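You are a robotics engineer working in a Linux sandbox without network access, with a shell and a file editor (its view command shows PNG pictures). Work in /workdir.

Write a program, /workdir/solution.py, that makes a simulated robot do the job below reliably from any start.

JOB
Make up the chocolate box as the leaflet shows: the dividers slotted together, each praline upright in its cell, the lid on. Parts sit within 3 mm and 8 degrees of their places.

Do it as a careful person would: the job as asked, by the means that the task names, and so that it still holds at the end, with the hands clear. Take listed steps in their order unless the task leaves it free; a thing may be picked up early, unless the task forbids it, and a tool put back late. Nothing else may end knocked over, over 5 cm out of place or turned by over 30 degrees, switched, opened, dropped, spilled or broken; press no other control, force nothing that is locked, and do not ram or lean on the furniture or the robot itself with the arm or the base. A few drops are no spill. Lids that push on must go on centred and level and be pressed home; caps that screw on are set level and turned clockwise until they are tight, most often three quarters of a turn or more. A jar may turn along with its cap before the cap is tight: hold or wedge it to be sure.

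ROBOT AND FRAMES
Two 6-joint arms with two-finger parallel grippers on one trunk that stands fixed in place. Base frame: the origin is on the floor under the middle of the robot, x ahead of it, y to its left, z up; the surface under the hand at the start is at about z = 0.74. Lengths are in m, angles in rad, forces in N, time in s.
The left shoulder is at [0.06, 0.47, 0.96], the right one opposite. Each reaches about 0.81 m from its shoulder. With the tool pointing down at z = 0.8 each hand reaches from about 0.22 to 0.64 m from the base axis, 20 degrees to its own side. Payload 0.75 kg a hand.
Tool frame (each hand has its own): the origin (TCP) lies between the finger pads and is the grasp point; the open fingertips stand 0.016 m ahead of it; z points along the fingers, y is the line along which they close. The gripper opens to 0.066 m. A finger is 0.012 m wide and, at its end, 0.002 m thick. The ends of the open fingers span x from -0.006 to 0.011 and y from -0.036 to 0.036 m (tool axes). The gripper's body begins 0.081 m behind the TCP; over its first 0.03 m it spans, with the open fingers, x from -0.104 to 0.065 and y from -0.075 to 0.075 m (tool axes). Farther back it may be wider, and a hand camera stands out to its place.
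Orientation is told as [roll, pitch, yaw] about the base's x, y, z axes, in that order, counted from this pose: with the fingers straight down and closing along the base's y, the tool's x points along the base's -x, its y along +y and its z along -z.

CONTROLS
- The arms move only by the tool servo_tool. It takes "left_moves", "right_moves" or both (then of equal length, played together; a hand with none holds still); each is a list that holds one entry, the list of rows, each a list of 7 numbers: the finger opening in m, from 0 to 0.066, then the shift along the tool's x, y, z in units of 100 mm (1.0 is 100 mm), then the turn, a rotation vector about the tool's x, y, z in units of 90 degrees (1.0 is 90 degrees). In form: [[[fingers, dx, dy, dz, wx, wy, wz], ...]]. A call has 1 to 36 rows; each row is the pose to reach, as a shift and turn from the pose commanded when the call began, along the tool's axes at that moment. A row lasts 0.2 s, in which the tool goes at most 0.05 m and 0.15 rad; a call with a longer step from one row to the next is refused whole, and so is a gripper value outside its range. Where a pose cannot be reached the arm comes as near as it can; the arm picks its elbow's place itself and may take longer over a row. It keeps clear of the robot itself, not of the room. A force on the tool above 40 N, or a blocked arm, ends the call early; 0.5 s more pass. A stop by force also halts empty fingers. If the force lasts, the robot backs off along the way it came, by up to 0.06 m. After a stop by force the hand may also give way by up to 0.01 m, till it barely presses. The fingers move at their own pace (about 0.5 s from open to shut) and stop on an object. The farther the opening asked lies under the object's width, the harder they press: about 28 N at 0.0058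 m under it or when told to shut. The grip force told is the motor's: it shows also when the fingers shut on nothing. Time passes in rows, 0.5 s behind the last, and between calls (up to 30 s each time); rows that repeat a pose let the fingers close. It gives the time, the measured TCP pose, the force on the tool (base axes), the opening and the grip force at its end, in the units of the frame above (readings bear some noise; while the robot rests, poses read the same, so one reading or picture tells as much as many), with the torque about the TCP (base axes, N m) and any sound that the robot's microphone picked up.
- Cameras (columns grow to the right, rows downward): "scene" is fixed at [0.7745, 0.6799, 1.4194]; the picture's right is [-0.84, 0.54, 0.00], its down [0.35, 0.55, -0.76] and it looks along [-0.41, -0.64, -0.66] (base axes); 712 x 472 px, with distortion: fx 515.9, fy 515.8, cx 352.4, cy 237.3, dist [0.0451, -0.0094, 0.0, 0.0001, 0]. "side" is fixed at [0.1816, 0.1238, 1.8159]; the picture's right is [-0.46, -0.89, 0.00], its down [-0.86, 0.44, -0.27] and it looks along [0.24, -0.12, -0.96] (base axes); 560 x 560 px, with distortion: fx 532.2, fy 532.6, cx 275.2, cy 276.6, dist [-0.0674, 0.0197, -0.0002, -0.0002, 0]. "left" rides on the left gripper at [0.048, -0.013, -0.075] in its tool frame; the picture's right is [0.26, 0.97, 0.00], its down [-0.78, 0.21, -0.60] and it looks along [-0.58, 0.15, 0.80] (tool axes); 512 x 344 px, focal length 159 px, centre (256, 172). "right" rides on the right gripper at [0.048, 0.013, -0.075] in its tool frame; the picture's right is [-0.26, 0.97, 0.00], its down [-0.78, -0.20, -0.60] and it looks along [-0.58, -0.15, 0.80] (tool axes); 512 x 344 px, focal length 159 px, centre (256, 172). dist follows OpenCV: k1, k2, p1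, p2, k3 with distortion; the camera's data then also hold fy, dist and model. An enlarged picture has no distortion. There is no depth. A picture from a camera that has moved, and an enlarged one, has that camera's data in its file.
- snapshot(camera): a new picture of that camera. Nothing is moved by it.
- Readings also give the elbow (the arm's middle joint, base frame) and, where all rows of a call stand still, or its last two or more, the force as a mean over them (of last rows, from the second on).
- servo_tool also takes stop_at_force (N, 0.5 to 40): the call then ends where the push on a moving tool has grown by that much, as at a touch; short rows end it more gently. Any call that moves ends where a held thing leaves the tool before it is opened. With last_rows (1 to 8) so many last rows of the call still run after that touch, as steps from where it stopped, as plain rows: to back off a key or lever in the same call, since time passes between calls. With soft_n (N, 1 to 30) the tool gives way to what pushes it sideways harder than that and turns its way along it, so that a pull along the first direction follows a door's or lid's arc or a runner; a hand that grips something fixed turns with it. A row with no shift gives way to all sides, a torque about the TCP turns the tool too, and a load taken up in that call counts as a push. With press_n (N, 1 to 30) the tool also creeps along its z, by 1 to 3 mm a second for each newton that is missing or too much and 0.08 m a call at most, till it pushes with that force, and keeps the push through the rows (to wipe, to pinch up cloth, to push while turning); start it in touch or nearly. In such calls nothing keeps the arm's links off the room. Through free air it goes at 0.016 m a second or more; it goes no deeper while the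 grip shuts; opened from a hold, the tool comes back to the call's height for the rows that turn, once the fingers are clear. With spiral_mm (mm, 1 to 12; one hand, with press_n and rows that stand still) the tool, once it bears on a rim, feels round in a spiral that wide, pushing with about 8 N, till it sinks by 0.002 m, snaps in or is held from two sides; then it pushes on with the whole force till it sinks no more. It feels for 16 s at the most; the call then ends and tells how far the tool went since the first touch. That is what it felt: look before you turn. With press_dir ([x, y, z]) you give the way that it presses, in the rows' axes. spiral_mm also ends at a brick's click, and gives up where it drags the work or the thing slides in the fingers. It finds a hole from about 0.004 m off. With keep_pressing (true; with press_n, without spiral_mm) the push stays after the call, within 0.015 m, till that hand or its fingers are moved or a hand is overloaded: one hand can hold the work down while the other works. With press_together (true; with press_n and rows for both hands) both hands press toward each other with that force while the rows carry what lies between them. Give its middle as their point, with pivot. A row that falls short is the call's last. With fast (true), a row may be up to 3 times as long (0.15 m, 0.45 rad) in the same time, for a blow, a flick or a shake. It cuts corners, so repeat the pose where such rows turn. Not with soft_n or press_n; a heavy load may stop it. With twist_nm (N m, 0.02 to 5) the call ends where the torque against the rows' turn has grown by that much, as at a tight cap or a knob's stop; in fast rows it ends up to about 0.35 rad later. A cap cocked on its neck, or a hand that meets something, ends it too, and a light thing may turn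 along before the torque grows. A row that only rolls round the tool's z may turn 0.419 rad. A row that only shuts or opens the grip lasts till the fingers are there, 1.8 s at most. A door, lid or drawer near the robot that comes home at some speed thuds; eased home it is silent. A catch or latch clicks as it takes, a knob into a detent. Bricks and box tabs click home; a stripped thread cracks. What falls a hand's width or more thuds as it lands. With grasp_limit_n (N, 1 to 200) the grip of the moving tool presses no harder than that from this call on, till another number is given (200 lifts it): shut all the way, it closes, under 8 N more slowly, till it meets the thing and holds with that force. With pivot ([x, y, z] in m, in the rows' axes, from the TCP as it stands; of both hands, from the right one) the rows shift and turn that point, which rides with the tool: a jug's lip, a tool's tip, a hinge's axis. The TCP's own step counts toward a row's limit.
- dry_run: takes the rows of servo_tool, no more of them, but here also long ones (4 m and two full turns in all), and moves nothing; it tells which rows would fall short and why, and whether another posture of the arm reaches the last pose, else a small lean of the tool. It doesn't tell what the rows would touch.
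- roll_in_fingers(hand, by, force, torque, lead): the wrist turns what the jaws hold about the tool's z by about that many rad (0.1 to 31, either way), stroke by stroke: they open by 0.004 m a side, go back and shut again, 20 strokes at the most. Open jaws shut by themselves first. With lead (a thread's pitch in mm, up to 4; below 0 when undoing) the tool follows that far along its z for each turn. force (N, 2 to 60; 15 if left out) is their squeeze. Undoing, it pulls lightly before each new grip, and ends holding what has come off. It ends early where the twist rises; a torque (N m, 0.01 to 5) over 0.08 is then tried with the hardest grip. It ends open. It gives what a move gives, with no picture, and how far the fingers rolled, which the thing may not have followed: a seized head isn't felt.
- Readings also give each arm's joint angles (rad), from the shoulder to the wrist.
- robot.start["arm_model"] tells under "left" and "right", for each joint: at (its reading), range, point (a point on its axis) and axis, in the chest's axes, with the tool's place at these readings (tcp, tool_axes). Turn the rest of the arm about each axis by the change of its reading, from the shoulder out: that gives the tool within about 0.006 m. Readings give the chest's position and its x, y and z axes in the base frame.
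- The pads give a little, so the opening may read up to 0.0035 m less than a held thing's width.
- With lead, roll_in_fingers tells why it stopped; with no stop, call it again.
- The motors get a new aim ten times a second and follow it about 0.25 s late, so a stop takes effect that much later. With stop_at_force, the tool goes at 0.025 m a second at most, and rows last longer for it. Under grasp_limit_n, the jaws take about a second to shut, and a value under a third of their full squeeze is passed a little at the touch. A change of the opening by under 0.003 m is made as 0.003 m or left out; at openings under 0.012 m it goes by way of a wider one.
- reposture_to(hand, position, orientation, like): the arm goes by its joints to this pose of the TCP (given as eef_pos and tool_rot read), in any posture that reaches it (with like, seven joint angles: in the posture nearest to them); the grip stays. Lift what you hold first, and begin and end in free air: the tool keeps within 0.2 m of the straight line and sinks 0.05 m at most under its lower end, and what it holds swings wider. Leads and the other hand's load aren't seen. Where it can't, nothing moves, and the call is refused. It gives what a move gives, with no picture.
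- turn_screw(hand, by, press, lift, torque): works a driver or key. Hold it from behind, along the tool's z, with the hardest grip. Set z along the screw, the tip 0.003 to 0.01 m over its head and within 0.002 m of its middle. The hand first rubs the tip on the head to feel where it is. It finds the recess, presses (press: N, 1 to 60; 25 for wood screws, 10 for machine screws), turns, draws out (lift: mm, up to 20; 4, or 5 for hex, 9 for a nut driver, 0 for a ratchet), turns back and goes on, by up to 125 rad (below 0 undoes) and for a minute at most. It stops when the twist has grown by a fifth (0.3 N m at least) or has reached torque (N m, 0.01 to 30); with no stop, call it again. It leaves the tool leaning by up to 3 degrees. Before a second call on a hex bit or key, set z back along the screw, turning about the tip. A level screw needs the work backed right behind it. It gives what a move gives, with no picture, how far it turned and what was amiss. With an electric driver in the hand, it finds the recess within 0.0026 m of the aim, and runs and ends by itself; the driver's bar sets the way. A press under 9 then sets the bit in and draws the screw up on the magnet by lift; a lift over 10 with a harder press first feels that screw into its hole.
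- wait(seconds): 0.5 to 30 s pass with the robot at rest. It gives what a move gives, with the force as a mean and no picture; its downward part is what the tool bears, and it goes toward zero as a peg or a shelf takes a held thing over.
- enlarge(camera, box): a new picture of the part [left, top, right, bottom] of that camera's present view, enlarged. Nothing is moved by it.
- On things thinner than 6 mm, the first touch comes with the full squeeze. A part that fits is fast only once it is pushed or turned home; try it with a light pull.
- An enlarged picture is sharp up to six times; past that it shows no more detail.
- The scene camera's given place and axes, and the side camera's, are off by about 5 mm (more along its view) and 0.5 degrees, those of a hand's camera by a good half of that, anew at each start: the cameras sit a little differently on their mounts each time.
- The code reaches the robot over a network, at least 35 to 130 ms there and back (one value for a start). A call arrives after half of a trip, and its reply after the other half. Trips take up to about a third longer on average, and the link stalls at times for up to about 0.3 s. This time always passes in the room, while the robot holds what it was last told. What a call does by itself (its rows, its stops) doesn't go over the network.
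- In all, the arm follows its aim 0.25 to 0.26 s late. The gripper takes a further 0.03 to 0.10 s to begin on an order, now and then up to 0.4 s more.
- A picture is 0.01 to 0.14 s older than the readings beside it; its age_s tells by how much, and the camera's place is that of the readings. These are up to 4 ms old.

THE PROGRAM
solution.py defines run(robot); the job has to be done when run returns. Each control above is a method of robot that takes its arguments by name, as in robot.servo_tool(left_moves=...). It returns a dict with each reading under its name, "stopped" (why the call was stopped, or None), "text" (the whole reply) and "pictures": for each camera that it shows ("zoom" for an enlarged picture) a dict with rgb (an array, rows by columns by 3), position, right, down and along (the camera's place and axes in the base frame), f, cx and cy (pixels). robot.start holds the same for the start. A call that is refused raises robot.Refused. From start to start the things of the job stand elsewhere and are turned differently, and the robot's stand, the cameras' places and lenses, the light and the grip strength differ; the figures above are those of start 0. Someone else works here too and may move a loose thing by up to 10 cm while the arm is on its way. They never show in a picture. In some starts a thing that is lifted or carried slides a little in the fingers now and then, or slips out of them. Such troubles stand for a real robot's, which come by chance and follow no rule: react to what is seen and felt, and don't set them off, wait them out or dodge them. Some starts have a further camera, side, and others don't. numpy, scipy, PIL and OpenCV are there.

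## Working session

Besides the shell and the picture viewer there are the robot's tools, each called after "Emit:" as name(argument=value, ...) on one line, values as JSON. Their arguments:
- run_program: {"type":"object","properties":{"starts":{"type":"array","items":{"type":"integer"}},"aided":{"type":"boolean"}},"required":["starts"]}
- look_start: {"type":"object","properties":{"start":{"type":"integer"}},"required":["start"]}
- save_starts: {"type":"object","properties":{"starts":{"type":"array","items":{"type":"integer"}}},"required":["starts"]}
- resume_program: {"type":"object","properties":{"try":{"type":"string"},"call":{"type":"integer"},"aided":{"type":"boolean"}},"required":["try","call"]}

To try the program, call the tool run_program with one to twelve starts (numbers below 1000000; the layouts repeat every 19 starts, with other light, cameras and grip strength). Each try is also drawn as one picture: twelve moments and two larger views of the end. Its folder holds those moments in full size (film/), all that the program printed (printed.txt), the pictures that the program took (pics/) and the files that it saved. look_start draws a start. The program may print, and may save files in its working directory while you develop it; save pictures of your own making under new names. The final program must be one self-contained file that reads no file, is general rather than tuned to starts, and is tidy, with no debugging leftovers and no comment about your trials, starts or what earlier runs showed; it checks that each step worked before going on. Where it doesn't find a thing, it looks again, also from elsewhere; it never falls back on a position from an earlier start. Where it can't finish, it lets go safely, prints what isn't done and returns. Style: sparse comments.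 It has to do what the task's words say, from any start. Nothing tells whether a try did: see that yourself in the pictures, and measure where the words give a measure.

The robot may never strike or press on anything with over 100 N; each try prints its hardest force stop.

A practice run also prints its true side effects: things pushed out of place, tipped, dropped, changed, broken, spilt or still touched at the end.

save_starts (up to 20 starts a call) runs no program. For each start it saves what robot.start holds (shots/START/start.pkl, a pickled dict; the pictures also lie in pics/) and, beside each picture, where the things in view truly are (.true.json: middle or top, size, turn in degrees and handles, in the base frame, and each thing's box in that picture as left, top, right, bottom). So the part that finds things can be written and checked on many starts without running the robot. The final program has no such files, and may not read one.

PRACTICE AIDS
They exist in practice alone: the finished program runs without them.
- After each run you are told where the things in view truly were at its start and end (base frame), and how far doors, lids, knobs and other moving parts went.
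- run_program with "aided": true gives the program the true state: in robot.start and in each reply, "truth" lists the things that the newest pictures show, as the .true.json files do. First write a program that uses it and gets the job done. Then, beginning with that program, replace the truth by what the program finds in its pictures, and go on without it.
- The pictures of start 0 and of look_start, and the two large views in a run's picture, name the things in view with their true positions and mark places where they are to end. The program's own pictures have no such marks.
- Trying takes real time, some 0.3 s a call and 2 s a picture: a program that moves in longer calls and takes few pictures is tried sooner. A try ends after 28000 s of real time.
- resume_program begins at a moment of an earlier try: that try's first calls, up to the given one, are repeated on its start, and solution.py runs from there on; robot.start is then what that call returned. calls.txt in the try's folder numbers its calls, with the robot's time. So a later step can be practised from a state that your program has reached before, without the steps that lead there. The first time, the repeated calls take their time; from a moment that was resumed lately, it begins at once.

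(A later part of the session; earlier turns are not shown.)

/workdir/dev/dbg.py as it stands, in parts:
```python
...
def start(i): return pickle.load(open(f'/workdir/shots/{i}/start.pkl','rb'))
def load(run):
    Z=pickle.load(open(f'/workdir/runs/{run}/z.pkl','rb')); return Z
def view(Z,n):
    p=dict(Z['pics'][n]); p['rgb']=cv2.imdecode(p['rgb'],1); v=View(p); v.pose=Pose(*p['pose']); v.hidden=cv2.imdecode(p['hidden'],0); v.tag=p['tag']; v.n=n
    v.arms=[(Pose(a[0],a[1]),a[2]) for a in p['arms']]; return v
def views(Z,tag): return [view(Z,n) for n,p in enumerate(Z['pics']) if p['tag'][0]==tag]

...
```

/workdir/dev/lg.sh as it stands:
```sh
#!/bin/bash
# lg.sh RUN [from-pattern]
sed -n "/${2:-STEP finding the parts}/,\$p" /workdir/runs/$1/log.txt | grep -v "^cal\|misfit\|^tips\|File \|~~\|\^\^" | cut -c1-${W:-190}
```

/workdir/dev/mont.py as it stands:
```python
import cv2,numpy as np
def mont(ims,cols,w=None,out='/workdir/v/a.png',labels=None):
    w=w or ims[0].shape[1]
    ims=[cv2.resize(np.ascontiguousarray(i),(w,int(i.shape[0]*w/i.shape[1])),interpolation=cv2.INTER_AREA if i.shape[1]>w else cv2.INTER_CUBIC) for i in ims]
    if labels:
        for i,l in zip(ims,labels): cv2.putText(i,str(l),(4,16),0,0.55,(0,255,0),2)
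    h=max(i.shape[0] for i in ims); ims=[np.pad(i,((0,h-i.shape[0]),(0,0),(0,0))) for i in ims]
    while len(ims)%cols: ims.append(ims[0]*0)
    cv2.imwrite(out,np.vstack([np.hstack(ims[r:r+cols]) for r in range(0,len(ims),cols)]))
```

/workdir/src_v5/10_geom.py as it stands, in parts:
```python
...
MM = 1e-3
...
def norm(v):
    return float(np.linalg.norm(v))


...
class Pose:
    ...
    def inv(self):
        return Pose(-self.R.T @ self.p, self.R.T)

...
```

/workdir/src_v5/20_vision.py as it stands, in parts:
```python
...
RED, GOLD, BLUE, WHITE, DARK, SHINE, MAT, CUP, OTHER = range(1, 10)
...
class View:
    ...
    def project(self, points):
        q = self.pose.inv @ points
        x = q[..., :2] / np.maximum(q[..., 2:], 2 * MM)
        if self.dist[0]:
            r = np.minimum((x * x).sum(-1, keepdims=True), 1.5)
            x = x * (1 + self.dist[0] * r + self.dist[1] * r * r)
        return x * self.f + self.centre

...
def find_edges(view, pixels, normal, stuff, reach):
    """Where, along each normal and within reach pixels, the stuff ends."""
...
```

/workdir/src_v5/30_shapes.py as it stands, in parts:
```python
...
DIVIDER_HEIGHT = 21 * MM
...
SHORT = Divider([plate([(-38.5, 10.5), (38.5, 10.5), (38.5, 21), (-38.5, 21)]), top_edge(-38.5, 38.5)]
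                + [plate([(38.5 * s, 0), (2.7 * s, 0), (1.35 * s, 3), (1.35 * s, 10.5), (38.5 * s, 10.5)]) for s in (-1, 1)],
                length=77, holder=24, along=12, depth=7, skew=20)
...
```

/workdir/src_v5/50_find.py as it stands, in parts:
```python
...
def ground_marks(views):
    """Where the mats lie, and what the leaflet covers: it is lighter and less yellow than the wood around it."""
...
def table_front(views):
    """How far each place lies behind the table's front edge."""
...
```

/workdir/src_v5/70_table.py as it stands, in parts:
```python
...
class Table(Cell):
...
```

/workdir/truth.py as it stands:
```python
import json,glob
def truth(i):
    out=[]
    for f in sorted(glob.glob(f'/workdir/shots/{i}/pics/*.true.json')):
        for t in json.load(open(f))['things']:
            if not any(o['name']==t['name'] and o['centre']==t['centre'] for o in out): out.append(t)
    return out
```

```bash
cd /workdir; W=200 dev/lg.sh 024_start61 "STEP short divider" | head -90; cat dev/see.py
```

```text
STEP short divider 1 302.8
close 95 <[460.3 478.5 746.1] [ 0.   0.  88.1]> 0.97 168
close 96 <[460.5 479.2 746.4] [-0.3 -0.3 88.2]> 0.82 187
     trim 0 True [-0.4 -0.8  0.3 -0. ] [-0.4 -0.8  0.3] [-0.4 -0.8  0.3]
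pinched 0.8 <[12.8  0.3 29.6] [  0.2 180.    0.5]>
  watch left 97 <[370.5  96.  739.8] [  0.2  -0.3 149.5]> 0.99 353
  watch right 98 <[369.8  97.  740.6] [ -0.   -0.1 149.4]> 0.78 313
  fit: hand <[13.5  0.6 29.6] [   0.1 -179.    -0.4]> place <[ 1.5 -0.3 39.6] [-0.6  1.3 19.7]> 0.68 160 [ 2.1 -1.   3.6]
  slot [ 0.18  0.05 13.66] 0.87 611
     trim 0 True [ 0.4 -0.5  0.9  0.1] [ 0.4 -0.5  0.9] [ 0.4 -0.5  0.9]
  watch left 99 <[370.7  96.1 739.5] [  0.   -0.2 149.5]> 0.98 313
  watch right 100 <[369.9  96.9 740.7] [ -0.   -0.1 149.4]> 0.79 313
  fit: hand <[13.4  0.6 29.3] [   0.2 -179.1    0.8]> place <[ 0.4  0.5 29.4] [ 0.8  0.2 19.8]> 0.69 153 [-6.8  9.4  2.3]
  slot [ 0.18  0.01 13.66] 0.87 597
     trim 0 True [-0.2 -0.8 -0.6  0.1] [-0.2 -0.8 -0.6] [-0.2 -0.8 -0.6]
     trim 0 True [ 0.5 -0.5 -0.5  0. ] [ 0.5 -0.5 -0.5] [ 0.5 -0.5 -0.5]
     trim 0 True [0.8 0.7 0.8 0. ] [0.8 0.7 0.8] [0.8 0.7 0.8]
  watch left 101 <[369.9  95.4 739.8] [ -0.   -0.5 149. ]> 0.91 355
  watch right 102 <[369.   96.  740.6] [ -0.   -0.1 148.8]> 0.77 306
  fit: hand <[13.2  0.9 29.2] [   0.1 -179.1    0.7]> place <[ 0.7  0.8 13.1] [0.2 0.2 0.3]> 0.6 109 [-7.1  7.2  2.8]
  slot [ 0.23 -0.24 13.43] 0.83 592
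     trim 1 True [-0.3  0.5  0.7  0.1] [-0.3  0.3  0.7] [0.7 0.5 0.8]
  mouth <[-0.1 -0.   6.5] [-0.1 -0.2 -0.1]> [-3.6  4.1  2.7]
     trim 0 True [-0.2  0.3 -1.5  0.1] [-0.2  0.3 -1.5] [-0.2  0.3 -1.5]
  seat 0 <[0.5 0.9 0.5] [ 0.2 -0.2 -0.2]> [-6.1  6.8  5.6] 0.8
  watch left 103 <[370.3  95.2 739.6] [  0.   -0.1 149.1]> 0.91 387
  watch right 104 <[368.9  95.5 740.8] [ -0.   -0.1 149. ]> 0.77 317
  fit: hand <[12.  54.3 75.7] [179.2   0.5  -0.7]> place <[0.2 0.7 0.3] [-1.  -0.4 -0.3]> 0.9 231 [ 0.5 -1.5  3.7]
 CHECK 77 <[0.2 0.7 0.3] [-1.  -0.4 -0.3]> 1.0
STEP short divider 2 343.6
close 105 <[390.9 351.1 745.5] [ -0.    0.1 -91.8]> 0.79 182
close 106 <[390.7 351.1 745.9] [ -1.3   1.4 -91.7]> 0.85 195
     trim 0 True [ 0.6  0.4 -0.4 -0. ] [ 0.6  0.4 -0.4] [ 0.6  0.4 -0.4]
pinched 0.8 <[12.4  0.2 30.1] [  -0.2 -179.9   -2.7]>
  watch left 107 <[369.5  94.7 739.7] [  0.2   0.4 149.2]> 0.91 246
  watch right 108 <[368.9  95.5 740.8] [ -0.   -0.2 149. ]> 0.78 314
  fit: hand <[14.4  0.8 29.4] [   0.1 -179.     0.1]> place <[-1.8 -0.8 39.1] [-0.3  0.5 20.1]> 0.66 146 [ 0.9 -0.7  4.1]
  slot [40.71 -1.44 13.6 ] 0.86 572
     trim 1 True [-0.2  0.8  0.4 -0.3] [-0.3  0.8  0.1] [-0.2  1.3  0.4]
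  watch left 109 <[369.7  94.9 739.7] [ -0.1  -0.1 149.1]> 0.93 281
  watch right 110 <[368.8  95.5 740.8] [  0.   -0.2 149. ]> 0.77 309
  fit: hand <[15.8  0.8 29.5] [   0.2 -179.3    0.5]> place <[-1.1  0.  29.3] [ 0.6  0.4 20.3]> 0.59 131 [ 2.9 -3.9 -1.9]
  fit: hand <[15.9  0.8 29.6] [   0.2 -179.     0.3]> place <[-1.2 -0.  29.2] [ 0.4  0.7 20.3]> 0.61 136 [ 2.9 -3.9 -1.9]
  slot [40.62 -1.5  13.62] 0.85 537
     trim 0 True [-0.7 -0.2 -1.2 -0.2] [-0.7 -0.2 -1.2] [-0.7 -0.2 -1.2]
     trim 9 True [-1.  -0.2 -0.4 -0.1] [-1.1 -0.7 -2.1] [-0.8 -0.2 -0.4]
     trim 3 True [-0.   0.2 -0.4 -0.1] [-1.4  0.2 -0.4] [-0.   1.7  0.1]
  watch left 111 <[375.4  93.1 738.9] [ -0.1  -0.1 147.9]> 0.58 218
  watch right 112 <[374.7  97.2 738.1] [ -0.2  -0.5 147.8]> 0.5 206
  fit: hand <[15.9  0.2 29.6] [  -1.1 -179.     0.5]> place <[-2.   3.  22.2] [-0.2  0.1  2.4]> 0.33 65 [-3.4  3.2 17.4]
  slot [39.83 -0.28 13.73] 0.64 443
  blocked 0.013 <[ 4.1 -4.7 -8.9] [ 0.9  0.4 -0.4]> [-9.9 10.2 19.5]
  seat 0 <[-1.1 -4.8 23.5] [-0.6 -0.   0. ]> [ 4.9 -6.4 -5.7] 0.8
  watch left 113 <[378.4  88.2 739.1] [  0.2   0.4 147.1]> 0.48 143
  watch right 114 <[376.7  94.  737.6] [ -0.3  -0.6 146.8]> 0.48 200
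  fit: hand <[15.9  0.7 29.6] [  -1.3 -179.     0.4]> place <[ 0.7 -0.5 21.9] [-1.  -0.3  1.6]> 0.29 63 [-1.5  1.2 20.8]
  slot [40.56 -0.4  13.61] 0.61 425
  blocked 0.013 <[ 1.7 -4.8 -8.9] [ 1.4  0.2 -0. ]> [-9.2  9.7 22.5]
  seat 1 <[-1.5 -4.  24.5] [-1.1  0.2  0. ]> [ 2.3 -2.8 -6.8] 0.8
  watch left 115 <[381.4  84.9 739.2] [  0.2   0.5 147. ]> 0.48 144
  watch right 116 <[389.2  84.2 737.7] [ -0.3  -0.5 146.6]> 0.66 279
  fit: hand <[16.   0.9 29.6] [  -1.4 -179.     0.3]> place <[-0.6 -0.3 21.3] [-1.3  0.2  1.2]> 0.33 66 [-6.8  8.2 20.4]
  slot [38.85  0.41 13.74] 0.76 500
  blocked 0.013 <[ 0.9 -1.3 -8.5] [ 0.6  0.1 -0.1]> [-11.9  13.5  24.5]
  seat 2 <[-2.4 -3.9 28.4] [-1.2  0.2 -0.1]> [  7.5 -10.5  -4.7] 0.8
  watch left 117 <[389.9  79.6 738.8] [  0.1  -0.1 147. ]> 0.89 297
  watch right 118 <[389.1  79.7 739.9] [  0.1   0.1 146.9]> 0.75 317
  fit: hand <[15.9  0.6 29.6] [  -1.5 -179.1    0.4]> place <[-2.   6.4 21.3] [-0.9  0.5  0.9]> 0.59 113 [-9.9 11.  24.3]
  slot [39.17  1.41 13.54] 0.89 589
  blocked 0.013 <[ 4.9 -0.4 -6.7] [0.1 0.3 0.7]> [-11.3  12.9  24.8]
  seat 3 <[-4.3 -1.8 21.4] [-0.2  0.3 -0.2]> [ 6.6 -8.7 -6.4] 0.8
  watch left 119 <[395.7  78.4 738.9] [  0.1  -0.2 147.4]> 0.9 361
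  watch right 120 <[394.   78.3 740.8] [  0.   -0.1 147.3]> 0.76 335
  fit: hand <[12.5 62.9 51.4] [-177.8    2.3    0.8]> place <[-0.2  0.7 15.4] [ 3.2 -0.8  0.9]> 0.16 53 [ 1.7 -1.2  3.6]
Traceback (most recent call last):
<run_path>.Trouble: a divider has fallen

from dbg import *
a=sys.argv; ns=[n for s in a[2].split(',') for n in (range(int(s.split('-')[0]),int(s.split('-')[1])+1) if '-' in s else [int(s)])]
show(a[1],ns,int(a[3]) if len(a)>3 else 4,int(a[4]) if len(a)>4 else 480,2 if len(a)>4 and int(a[4])>600 else 1,raw=len(a)>5)
```

```bash
cd /workdir; W=200 dev/lg.sh 024_start53 "STEP short divider" | grep -v trim | head -60
```

```text
STEP short divider 1 291.8
close 95 <[491.9 383.8 745.8] [ -0.    0.1 -89.6]> 0.85 197
close 96 <[491.8 383.9 745.9] [ -0.6   0.6 -89.6]> 0.77 176
pinched 1.0 <[12.2 -0.5 30.2] [ -0.  179.9   0.9]>
  watch left 97 <[349.2 102.7 740.2] [  0.1   0.2 134.6]> 0.98 329
  watch right 98 <[349.7 103.5 740.3] [  0.1  -0.4 134.9]> 0.77 271
  fit: hand <[11.6  0.4 30.6] [ -0.6 179.1   0.2]> place <[-0.2 -0.6 39.4] [ 0.  -1.2 19.4]> 0.59 130 [ 1.9 -2.2  4.6]
  fit: hand <[ 9.8  0.5 30.7] [ -0.5 179.3  -0.2]> place <[ 1.5  0.1 39.3] [ 0.2 -1.  19.5]> 0.65 151 [ 1.9 -2.2  4.6]
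  slot [ 0.42 -0.25 13.47] 0.84 550
  watch left 99 <[349.3 102.4 740.4] [  0.1   0.2 134.6]> 0.97 315
  watch right 100 <[349.7 103.5 740.3] [  0.1  -0.4 134.9]> 0.77 266
  fit: hand <[10.3  0.2 30.4] [ -0.5 179.8  -0. ]> place <[-0.6 -0.6 31. ] [-0.2  0.3 19.8]> 0.58 129 [ 0.9 -2.7  4.1]
  fit: hand <[26.5  2.6 30. ] [ -0.7 177.9  -9.5]> place <[-16.7  -4.1  31.5] [ 6.1 -0.2 19.6]> 0.53 145 [ 0.9 -2.7  4.1]
  slot [ 0.43 -0.26 13.42] 0.85 554
  watch left 101 <[353.8 102.5 739.4] [  0.2   0.4 133.7]> 0.54 207
  watch right 102 <[358.4 103.5 737.3] [ -0.3  -0.6 133.5]> 0.62 213
  fit: hand <[26.5  1.9 30.1] [  0.4 177.9  -9.7]> place <[-4.7 -1.4 23.6] [-0.6 -0.2  1.5]> 0.27 64 [-1.9  1.5 20.6]
  slot [ 0.05 -0.15 13.75] 0.62 415
  blocked 0.013 <[  4.8  -6.8 -10.3] [1.4 0.3 0.3]> [-11.7   9.   19.1]
  seat 0 <[ 0.6 -8.4 27.7] [-1.8  0.  -0. ]> [ 8.7 -8.9 -6.1] 1.0
  watch left 103 <[358.9  99.  739.6] [  0.2   0.4 133.2]> 0.55 213
  watch right 104 <[358.  106.2 737.3] [ -0.3  -0.7 133.1]> 0.61 206
  fit: hand <[26.5  2.5 30. ] [  0.6 177.9  -9.5]> place <[-0.4 -0.8 24.2] [-1.5  0.3  1.2]> 0.3 70 [-0.2 -0.8 21.5]
  slot [ 0.11 -0.25 13.84] 0.61 409
  blocked 0.013 <[  1.5  -5.  -10.7] [1.2 0.2 0.1]> [-10.2  10.6  21.9]
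  seat 1 <[-1.1 -4.2 27.2] [-1.2 -0.1 -0.4]> [ 4.4 -4.2 -6.8] 1.0
  watch left 105 <[361.8  96.2 739.5] [  0.2   0.4 133.1]> 0.55 214
  watch right 106 <[364.1 100.2 737.1] [ -0.3  -0.7 133. ]> 0.52 213
  fit: hand <[26.5  2.5 30. ] [  0.5 177.9  -9.5]> place <[-1.1 -1.6 23.8] [-1.3  0.2  0.5]> 0.31 72 [-8.5  8.5 22.5]
  slot [-0.05 -0.58 13.82] 0.63 429
  blocked 0.013 <[  2.4  -4.8 -10.3] [0.9 0.3 0. ]> [-15.3  15.   26.3]
  seat 2 <[-0.9 -4.8 25.1] [-1.  -0.   0.3]> [ 4.2 -3.9 -6.3] 1.0
  watch left 107 <[370.4  88.6 739.2] [  0.1   0.3 133. ]> 0.96 362
  watch right 108 <[371.6  93.1 737.2] [ -0.7  -0.5 132.4]> 0.71 266
  fit: hand <[26.5  2.1 30.1] [  0.6 177.9  -9.6]> place <[-1.6  4.3 23.7] [-1.3  0.2  1.2]> 0.31 71 [-7.   6.  26.2]
  slot [-1.4  -1.01 13.74] 0.78 534
  blocked 0.013 <[ 2.4 -5.5 -9.6] [ 1.   0.2 -0.1]> [-15.   15.3  27.1]
  seat 3 <[ 0.7 -6.5 25.6] [-1.3  0.   0.3]> [  8.6 -10.   -6.1] 1.0
  watch left 109 <[376.7  83.5 739.9] [  0.1  -0.5 132.7]> 0.88 331
  watch right 110 <[377.7  83.3 740.7] [ -0.1  -0.2 132.7]> 0.77 320
  fit: hand <[11.8 66.1 58.9] [178.9  -9.2  -2.5]> place <[-0.4  1.4  6.7] [-0.1 -1.3  6.5]> 0.48 150 [ 0.8 -1.   4. ]
Traceback (most recent call last):
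<run_path>.Trouble: a divider has fallen
```

```bash
cd /workdir/dev; python3 see.py 024_start61 107-112 2 800
```

```text
(no output)
```

View /workdir/v/a.png

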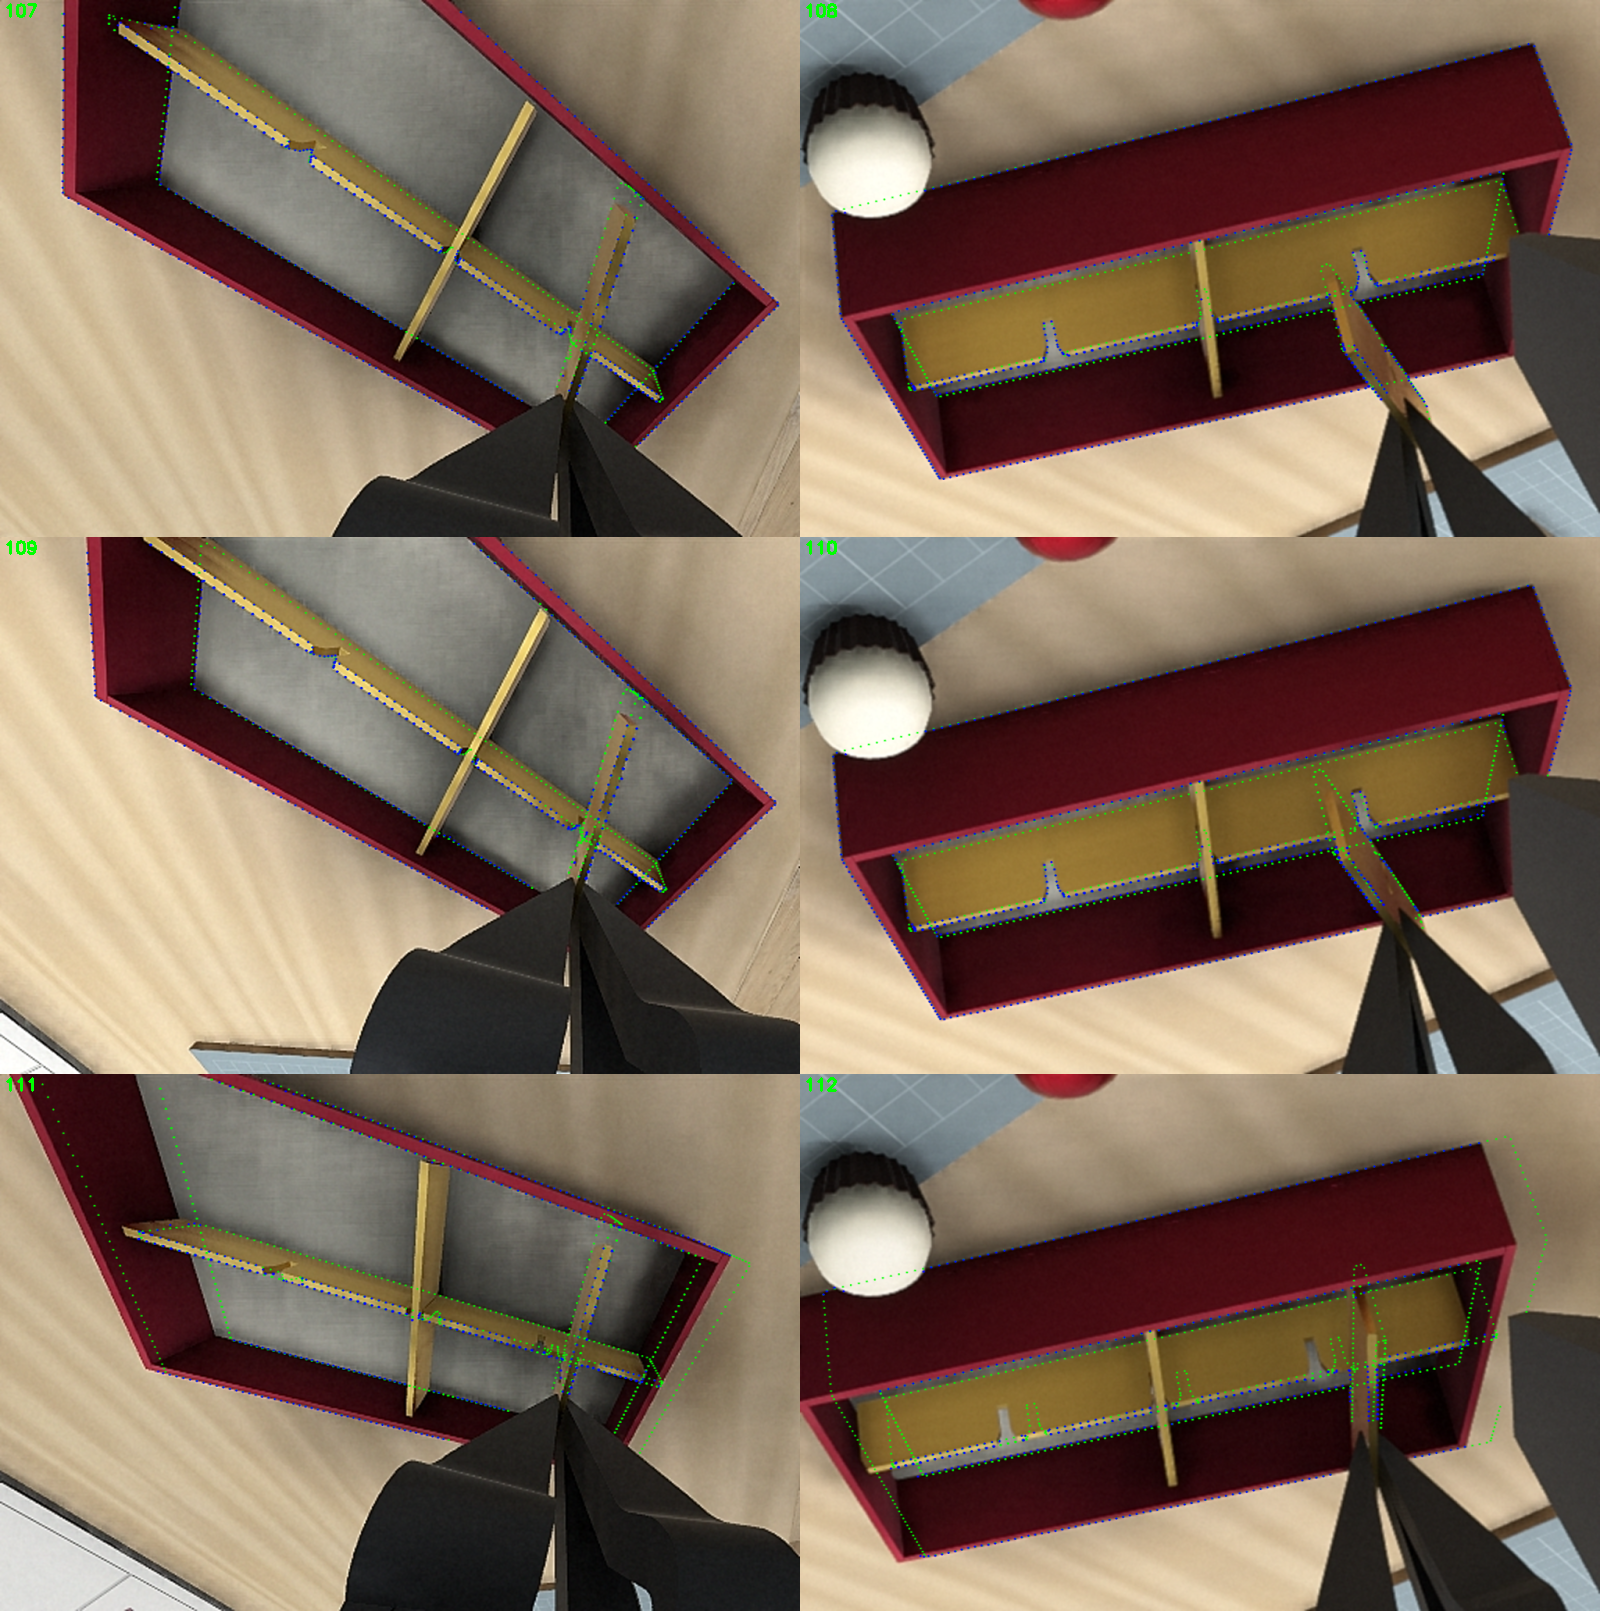

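```bash
cd /workdir; W=220 dev/lg.sh 024_start68 "STEP short divider 3" | grep -v trim | head -40; grep -h "^STOP" runs/0{1,2}*/log.txt | grep -i body | cut -c1-200 | awk '{$NF="";print}' | sort | uniq -c | sort -rn | head -40
```

```text
STEP short divider 3 405.7
close 117 <[388.3 358.1 745.9] [ -0.    0.1 -79.1]> 0.83 184
close 118 <[388.  357.7 745.6] [ -1.7   1.5 -79. ]> 0.85 194
pinched 1.0 <[12.  -0.4 29.3] [ -0.  179.9   3.4]>
  watch left 119 <[312.6  84.8 740. ] [ -0.3  -0.1 -30.4]> 0.92 257
  watch right 120 <[312.1  86.5 740.4] [  0.    0.1 -30.5]> 0.8 327
  fit: hand <[13.4  0.6 27.8] [ -0.1 179.8   0.7]> place <[-1.9 -0.6 40.3] [-0.3 -0.8 19.7]> 0.69 134 [ 1.4 -2.2  4.3]
  slot [-40.66  -0.57  13.5 ] 0.89 548
  watch left 121 <[312.4  84.9 740. ] [ -0.2  -0.1 -30.4]> 0.92 258
  watch right 122 <[312.1  86.5 740.4] [  0.    0.1 -30.5]> 0.8 321
  fit: hand <[13.2  1.  28.6] [ -0.3 179.6  -0.1]> place <[-1.1  0.2 28.2] [ 0.5 -0.5 20. ]> 0.67 127 [ 0.9 -1.7  3.6]
  slot [-40.61  -0.52  13.5 ] 0.89 525
  watch left 123 <[311.8  84.6 739.8] [ -0.1  -0.2 -30.2]> 0.85 265
  watch right 124 <[311.5  86.  740.4] [  0.    0.1 -30.2]> 0.8 311
  fit: hand <[13.5  0.8 28.7] [ -0.3 179.5  -0. ]> place <[-0.2 -0.5 14.9] [ 0.  -0.  -0.3]> 0.58 96 [ 1.8 -2.4  3. ]
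  slot [-40.58  -0.43  13.33] 0.85 518
  mouth <[-0.3 -0.2  6.6] [ 0.1 -0.1 -0.3]> [-0.2 -0.6  3.5]
  seat 0 <[-0.5 -0.5  1.2] [ 0.  -0.1 -0.3]> [ 0.7 -2.   3.9] 1.0
SHORTFALL ["left hand out of reach, approached as far as the arm can: row 1 (row 1: the arm would meet the robot's body; short by 0.008 m and 0.0 rad)"]
STOP left None [ 1.8 -2.   4.1] 446.1 <[223.1 122.1 827.3] [155.7  89.2  -0.2]>
anchor left [ 0.   0.  -0.1 -0.   0.1  0. ] [[-0.0, -0.0, 0.0, 0.3, -0.3, 0.1], [0.1, -0.3, 0.5, -0.1, -0.2, -0.2]] None
SHORTFALL ["left hand out of reach, approached as far as the arm can: row 2 (row 2: the arm would meet the robot's body; short by 0.015 m and 0.017 rad)"]
STOP left None [ 1.6 -2.5  3.8] 449.6 <[221.2 123.4 833. ] [-156.   -89.3    0.1]>
anchor left [-0.   0.  -0.1 -0.   0.1 -0. ] [[-0.0, -0.0, 0.0, 0.3, -0.3, 0.1], [0.1, -0.3, 0.5, -0.1, -0.2, -0.2]] None
SHORTFALL ["left hand out of reach, approached as far as the arm can: row 3 (row 3: the arm would meet the robot's body; short by 0.011 m and 0.017 rad)"]
STOP left None [ 1.2 -2.1  4.4] 453.4 <[221.6 124.2 827.6] [-155.8  -89.7    0.1]>
anchor left [-0.   0.  -0.1  0.   0.1  0.2] [[-0.0, -0.0, 0.0, 0.3, -0.3, 0.1], [0.1, -0.3, 0.5, -0.1, -0.2, -0.2]] None
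SHORTFALL ["left hand out of reach, approached as far as the arm can: row 2 (row 2: the arm would meet the robot's body; short by 0.014 m and 0.017 rad)"]
STOP left None [ 2.1 -2.   4.8] 457.0 <[221.2 124.6 832. ] [-155.5  -89.7    0. ]>
anchor left [-0.   0.  -0.1 -0.   0.1 -0. ] [[-0.0, -0.0, 0.0, 0.3, -0.3, 0.1], [0.1, -0.3, 0.5, -0.1, -0.2, -0.2]] None
SHORTFALL ["left hand out of reach, approached as far as the arm can: row 3 (row 3: the arm would meet the robot's body; short by 0.006 m and 0.0 rad)"]
STOP left None [ 0.6 -1.8  3.8] 460.8 <[222.3 122.3 825.5] [-155.9  -89.7    0.1]>
anchor left [-0.  -0.  -0.  -0.   0.1 -0. ] [[-0.0, -0.0, 0.0, 0.3, -0.3, 0.1], [0.1, -0.3, 0.5, -0.1, -0.2, -0.2]] None
SHORTFALL ["left hand out of reach, approached as far as the arm can: row 2 (row 2: the arm would meet the robot's body; short by 0.009 m and 0.0 rad)"]
STOP left None [ 1.6 -2.5  4.9] 464.3 <[222.7 123.1 826.4] [-155.8  -89.8   -0. ]>
anchor left [ 0.  -0.  -0.1  0.1  0.1 -0. ] [[-0.0, -0.0, 0.0, 0.3, -0.3, 0.1], [0.1, -0.3, 0.5, -0.1, -0.2, -0.2]] None
SHORTFALL ["left hand out of reach, approached as far as the arm can: row 2 (row 2: the arm would meet the robot's body; short by 0.009 m and 0.0 rad)"]
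STOP left None [ 1.3 -2.2  3.6] 467.9 <[222.5 123.6 829.1] [-155.6  -89.7    0.1]>
anchor left [-0.  -0.  -0.1 -0.   0.1 -0. ] [[-0.0, -0.0, 0.0, 0.3, -0.3, 0.1], [0.1, -0.3, 0.5, -0.1, -0.2, -0.2]] None
SHORTFALL ["left hand out of reach, approached as far as the arm can: row 2 (row 2: the arm would meet the robot's body; short by 0.017 m and 0.017 rad)"]
      1 STOP right stopped in row 1 (right hand): the arm was blocked (hand on the robot's body); the commanded pose is now the measured one [-0.5 0.8 
```

```bash
cd /workdir; W=220 dev/lg.sh 024_start45 "STEP finding the parts" | grep -v "trim\|watch\|fit:\|slot\|close\|mouth" | head -90; ls runs | tail -80 | tr '\n' ' '
```

```text
STEP finding the parts 95.3
div [(0.95, [562, 396]), (0.5, [422, 388])]
div [(0.94, [424, 348]), (0.9, [492, 356]), (0.85, [492, 476]), (0.41, [486, 316]), (0.4, [422, 308])]
stock 0.25 <[327.2 501.5 746.7] [-3.6 -1.3 87.4]> [[<[564.  398.7 746. ] [ 0.  -0.  90.4]>], [<[428.6 345.9 746.4] [ 0.  -0.  90.5]>, <[494.8 357.5 745.5] [ 0.  -0.  90.6]>, <[493.6 478.  745.7] [-0.   0.  90.7]>]] [[0.4
STEP finding the pralines 113.4
examine [60, 61] [488. -92. 754.] 1 [487.41 -92.34 757.66] 3 0.94 0.79
examine [62, 63] [ 304. -136.  754.] 2 [ 304.17 -136.03  757.9 ] 3 0.92 0.76
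examine [64, 65] [ 406. -152.  754.] 3 [ 405.11 -151.62  757.91] 2 0.87 0.69
examine [66, 67] [ 462. -218.  754.] 1 [ 461.24 -218.51  757.72] 6 0.92 0.84
examine [68, 69] [622. -24. 754.] 3 [625.03 -23.53 752.38] 133 0.96 0.68
examine [70, 71] [560. -94. 754.] 4 [558.38 -94.2  757.86] 1 0.72 0.61
examine [72, 73] [ 520. -242.  754.] 4 [ 518.49 -241.95  758.21] 2 0.82 0.79
examine [74, 75] [636.  20. 754.] 4 [638.82  28.84 748.85] 61 -0.16 0.04
no view of [694. 416. 754.]
examine [76, 77] [ 260. -126.  754.] 4 [ 261.55 -129.77  737.94] 14 0.41 0.03
examine [78, 79] [258. -62. 754.] 4 [263.94 -45.28 708.33] 2 -0.22 0.03
examine [80, 81] [ 258. -540.  754.] 4 [ 261.36 -526.24  736.31] 1 -0.28 0.04
examine [83, 84] [636.  20. 754.] 4 [638.14  30.86 749.37] 44 -0.1 0.04
examine [86, 87] [276. -94. 754.] 2 [275.07 -91.1  753.64] 92 0.88 0.83
STEP bringing the box within reach 113.4
spot <[358.  68. 740.] [  0.   0. 150.]> 7.212
carry <[-10.   40.2  32. ] [  0. 180.   0.]> <[358.  68. 740.] [  0.   0. -30.]> [0.   0.   0.02]
wall 0.001
STEP the long divider 298.8
pinched 0.9 <[-19.8  -0.6  27.3] [  -0.3 -179.9   -0.1]>
  seat 0 <[-0.6 -0.3  2.1] [0.2 0.5 0. ]> [-4.6  4.  -1.8] 0.9
 CHECK 157 <[-0.5  0.1 -0.1] [0.3 0.  0.1]> 0.1
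STEP short divider 1 345.5
pinched 0.9 <[12.4  0.8 29.8] [  -0.5 -179.8   -2.6]>
  seat 0 <[-1.2 -1.   2.6] [-0.4  0.  -0.2]> [ 1.3 -0.1  3.6] 0.9
 CHECK 77 <[-0.5 -0.9  0.7] [-0.7 -0.1  0.1]> 0.9
STEP short divider 2 393.8
pinched 0.9 <[12.7 -0.8 30.6] [   0.2 -180.     1.6]>
  seat 0 <[-0.1 -1.8  1. ] [-0.1  0.2  0. ]> [-9.3 10.9  1.4] 0.9
 CHECK 77 <[-0.4 -1.1  0.1] [ 0.1 -0.1 -0. ]> 1.2
STEP short divider 3 456.7
pinched 0.9 <[11.5 -0.5 30.2] [ -0.  179.9   2.4]>
  seat 0 <[-1.  -0.9  0.7] [-0.2  0.2 -0. ]> [ 0.5 -0.6  4. ] 0.9
 CHECK 77 <[-0.6 -0.8  0.5] [-0.1 -0.3  0.1]> 0.8
STEP the pralines 499.5
PACK 1 [-60.   20.   14.2] 4.0 [array([60., 20.]), array([105.,  20.])]
take 1 133 [ 0.08 -0.3  -0.23] 3 0.91 0.9
  gripped 24.1 [ 2.06  0.   16.38] 3.7
  box 134 <[360.5  61.9 740.9] [ -0.3   0.  -29.5]> 0.92 230
  in hand 135 24.1 [ 2.06  0.   16.38] [ 1.48 -0.59 16.21] 2 0.66
  release 13.9 [-0.46 -0.26 15.13] [-5.4 -9.1 -1.2]
  opened 27.2 [-0.32  1.52 15.68]
  box 136 <[360.7  62.2 741.3] [ -0.3   0.1 -29.5]> 0.9 264
  LANDED 1 137 [-0.04 -1.22  0.08] 0.69 56 ('TRUE', ([-0.1, -1.1], 0), [0, 0, -1])
PACK 2 [-20.   20.   14.2] 3.5 [array([104.,  20.]), array([90., 20.])]
take 2 138 [-0.42 -1.37  1.44] 1 0.89 0.84
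  gripped 24.1 [ 3.14  0.   17.23] 5.5
  box 139 <[360.6  62.6 740.5] [ -0.   -0.  -29.5]> 0.97 343
  in hand 140 24.1 [ 3.14  0.   17.23] [ 1.47 -0.13 16.22] 1 0.79
  release 12.2 [ 0.03 -0.45 12.68] [-3.4 -5.3  3.5]
  opened 27.0 [ 0.45 -0.46 12.51]
  box 141 <[360.6  62.2 740.7] [  0.    0.1 -29.4]> 0.95 361
  LANDED 2 142 [ 0.29 -0.24  0.11] 0.77 71 ('TRUE', ([0.6, 0.1], 0), [0, 0, -1])
PACK 3 [20.  20.  14.2] 3.5 [array([74., 20.]), array([90., 20.])]
take 3 143 [-0.82 -0.86  0.94] 2 0.84 0.76
  gripped 24.0 [ 1.42  0.   16.67] 6.4
  box 144 <[360.3  62.6 740.5] [ -0.1   0.  -29.3]> 0.97 287
  in hand 145 24.0 [ 1.42  0.   16.67] [ 1.29 -0.3  16.77] 2 0.91
  release 11.7 [ 0.44  0.4  12.53] [ 2.   1.8 -1.8]
  opened 27.0 [-0.05 -0.27 12.8 ]
  box 146 <[360.6  62.6 740.6] [  0.1   0.3 -29.4]> 0.96 288
  LANDED 3 147 [ 0.25 -0.08  0.03] 0.32 33 ('TRUE', ([-0.4, 0.2], 0), [0, 0, -1])
PACK 4 [60.  20.  14.2] 4.0 [array([59., 20.]), array([75., 20.])]
take 4 148 [-1.08 -0.23  0.79] 1 0.54 0.86
  gripped 24.7 [ 2.93  0.   16.76] 4.4
  box 149 <[360.5  62.9 740.9] [  0.2   0.3 -29.4]> 0.96 217
  in hand 150 24.7 [ 2.93  0.   16.76] [ 3.99 -0.45 16.92] 1 0.76
  release 12.0 [-0.22  0.26 12.42] [ 3.8  4.5 -2.5]
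  opened 28.6 [-0.7 -0.  12.3]
  box 151 <[361.8  62.2 740.8] [  0.1   0.2 -29.7]> 0.91 227
  LANDED 4 152 [-1.47 -0.09  0.19] 0.61 57 ('TRUE', ([-1.1, -0.2], 0), [0, 0, 0])
Traceback (most recent call last):
<run_path>.Trouble: a praline is out of reach

005_start11 006_start15 007_start17 007_start4 007_start9 008_start1 008_start10 008_start3 008_start7 009_start19 009_start21 009_start23 009_start24 009_start25 009_start27 009_start30 009_start31 010_start19 010_start23 010_start25 010_start31 011_start19 011_start23 012_start19 013_start19 013_start23 014_start19 014_start23 015_start19 015_start23 015_start25 015_start31 015_start39 015_start40 016_start19 016_start22 016_start23 016_start25 016_start26 016_start31 017_start19 018_start19 018_start21 018_start24 019_start19 019_start21 019_start26 020_start19 020_start41 020_start43 020_start45 020_start48 020_start50 021_start21 021_start22 022_start19 022_start41 022_start43 022_start45 022_start46 022_start47 022_start48 022_start50 022_start51 022_start52 022_start53 022_start56 023_start52 024_start45 024_start46 024_start51 024_start52 024_start53 024_start58 024_start59 024_start61 024_start63 024_start68 024_start73 024_start74 
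```

```bash
cd /workdir/dev; cat > off.py <<'E'
from dbg import *
class Fake:
    class Refused(Exception): pass
    def __init__(s,n): s.start=start(n%19)
    def reposture_to(s,**k): raise s.Refused()
def table(run):
    Z=load(run); T=Table(Fake(int(run.split('start')[1])))
    for a,(o,p,R) in zip(T.arms,Z['cal']): a.offsets=o; a.mount=Pose(p,R)
    A=views(Z,'finding the parts'); T.box=Pose(*Z['box']); T.front=table_front(A); T.mats,T.leaflet=ground_marks(A)
    return T,Z
E
cat > w1.py <<'E'
from dbg import *
import re,os
num=lambda s:[float(x) for x in re.findall(r'-?\d+\.?\d*',s)]
def end_shift(view,kind,pose,reach=14*MM):
    x=kind.length/2*MM*np.sign((pose.inv@view.pose.p)[0])
    at=lambda dx:view.project(pose@np.c_[x+np.atleast_1d(dx),0*np.atleast_1d(dx),0*np.atleast_1d(dx)+DIVIDER_HEIGHT])
    a,b=at(0),at(np.sign(x)*MM); scale=norm(b-a)
    edge,ok=find_edges(view,a,(b-a)/scale,GOLD,reach/MM*scale)
    dx=np.arange(-25,25,0.05)*MM
    return dx[np.linalg.norm(at(dx)-edge,axis=1).argmin()] if ok[0] else None
for f in sorted(glob.glob('/workdir/runs/02[0-4]_*/z.pkl')+glob.glob('/workdir/runs/01[5-9]_*/z.pkl')):
    run=f.split('/')[-2]; Z=load(run); L=Z['log']; out=''
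    for i,l in enumerate(L):
        if l.startswith('STEP'): step=l
        if l.startswith('pinched') and 'short' in step: out+='\n   pinch %.1f %.1f:'%(num(l)[1],num(l)[3]); n=None
        if l.startswith('  seat'): n=-1
        if l.startswith('  watch left') and 'short' in step and n!=-1:
            n=int(l.split()[2]); v=view(Z,n); D=[d for d in Z['pics'][n]['drawn'] if d['items'][0][0]==['SHORT']]
            if not D: continue
            pose=Pose(*D[0]['items'][0][1:]); hand=v.arms[0][0]; h=hand.inv@pose
            s=end_shift(v,SHORT,pose)
            out+=' | %d fit %.1f z%.1f end %s'%(n,h.p[0]*1e3,h.p[2]*1e3,'--' if s is None else '%.1f'%((hand.inv@(pose@[s,0,0]))[0]*1e3))
    if out: print(run,out)
E
python3 w1.py
```

```text
Traceback (most recent call last):
  File "/workdir/dev/w1.py", line 15, in <module>
    if l.startswith('pinched') and 'short' in step: out+='\n   pinch %.1f %.1f:'%(num(l)[1],num(l)[3]); n=None
                                              ^^^^
NameError: name 'step' is not defined. Did you mean: 'steps'?
```

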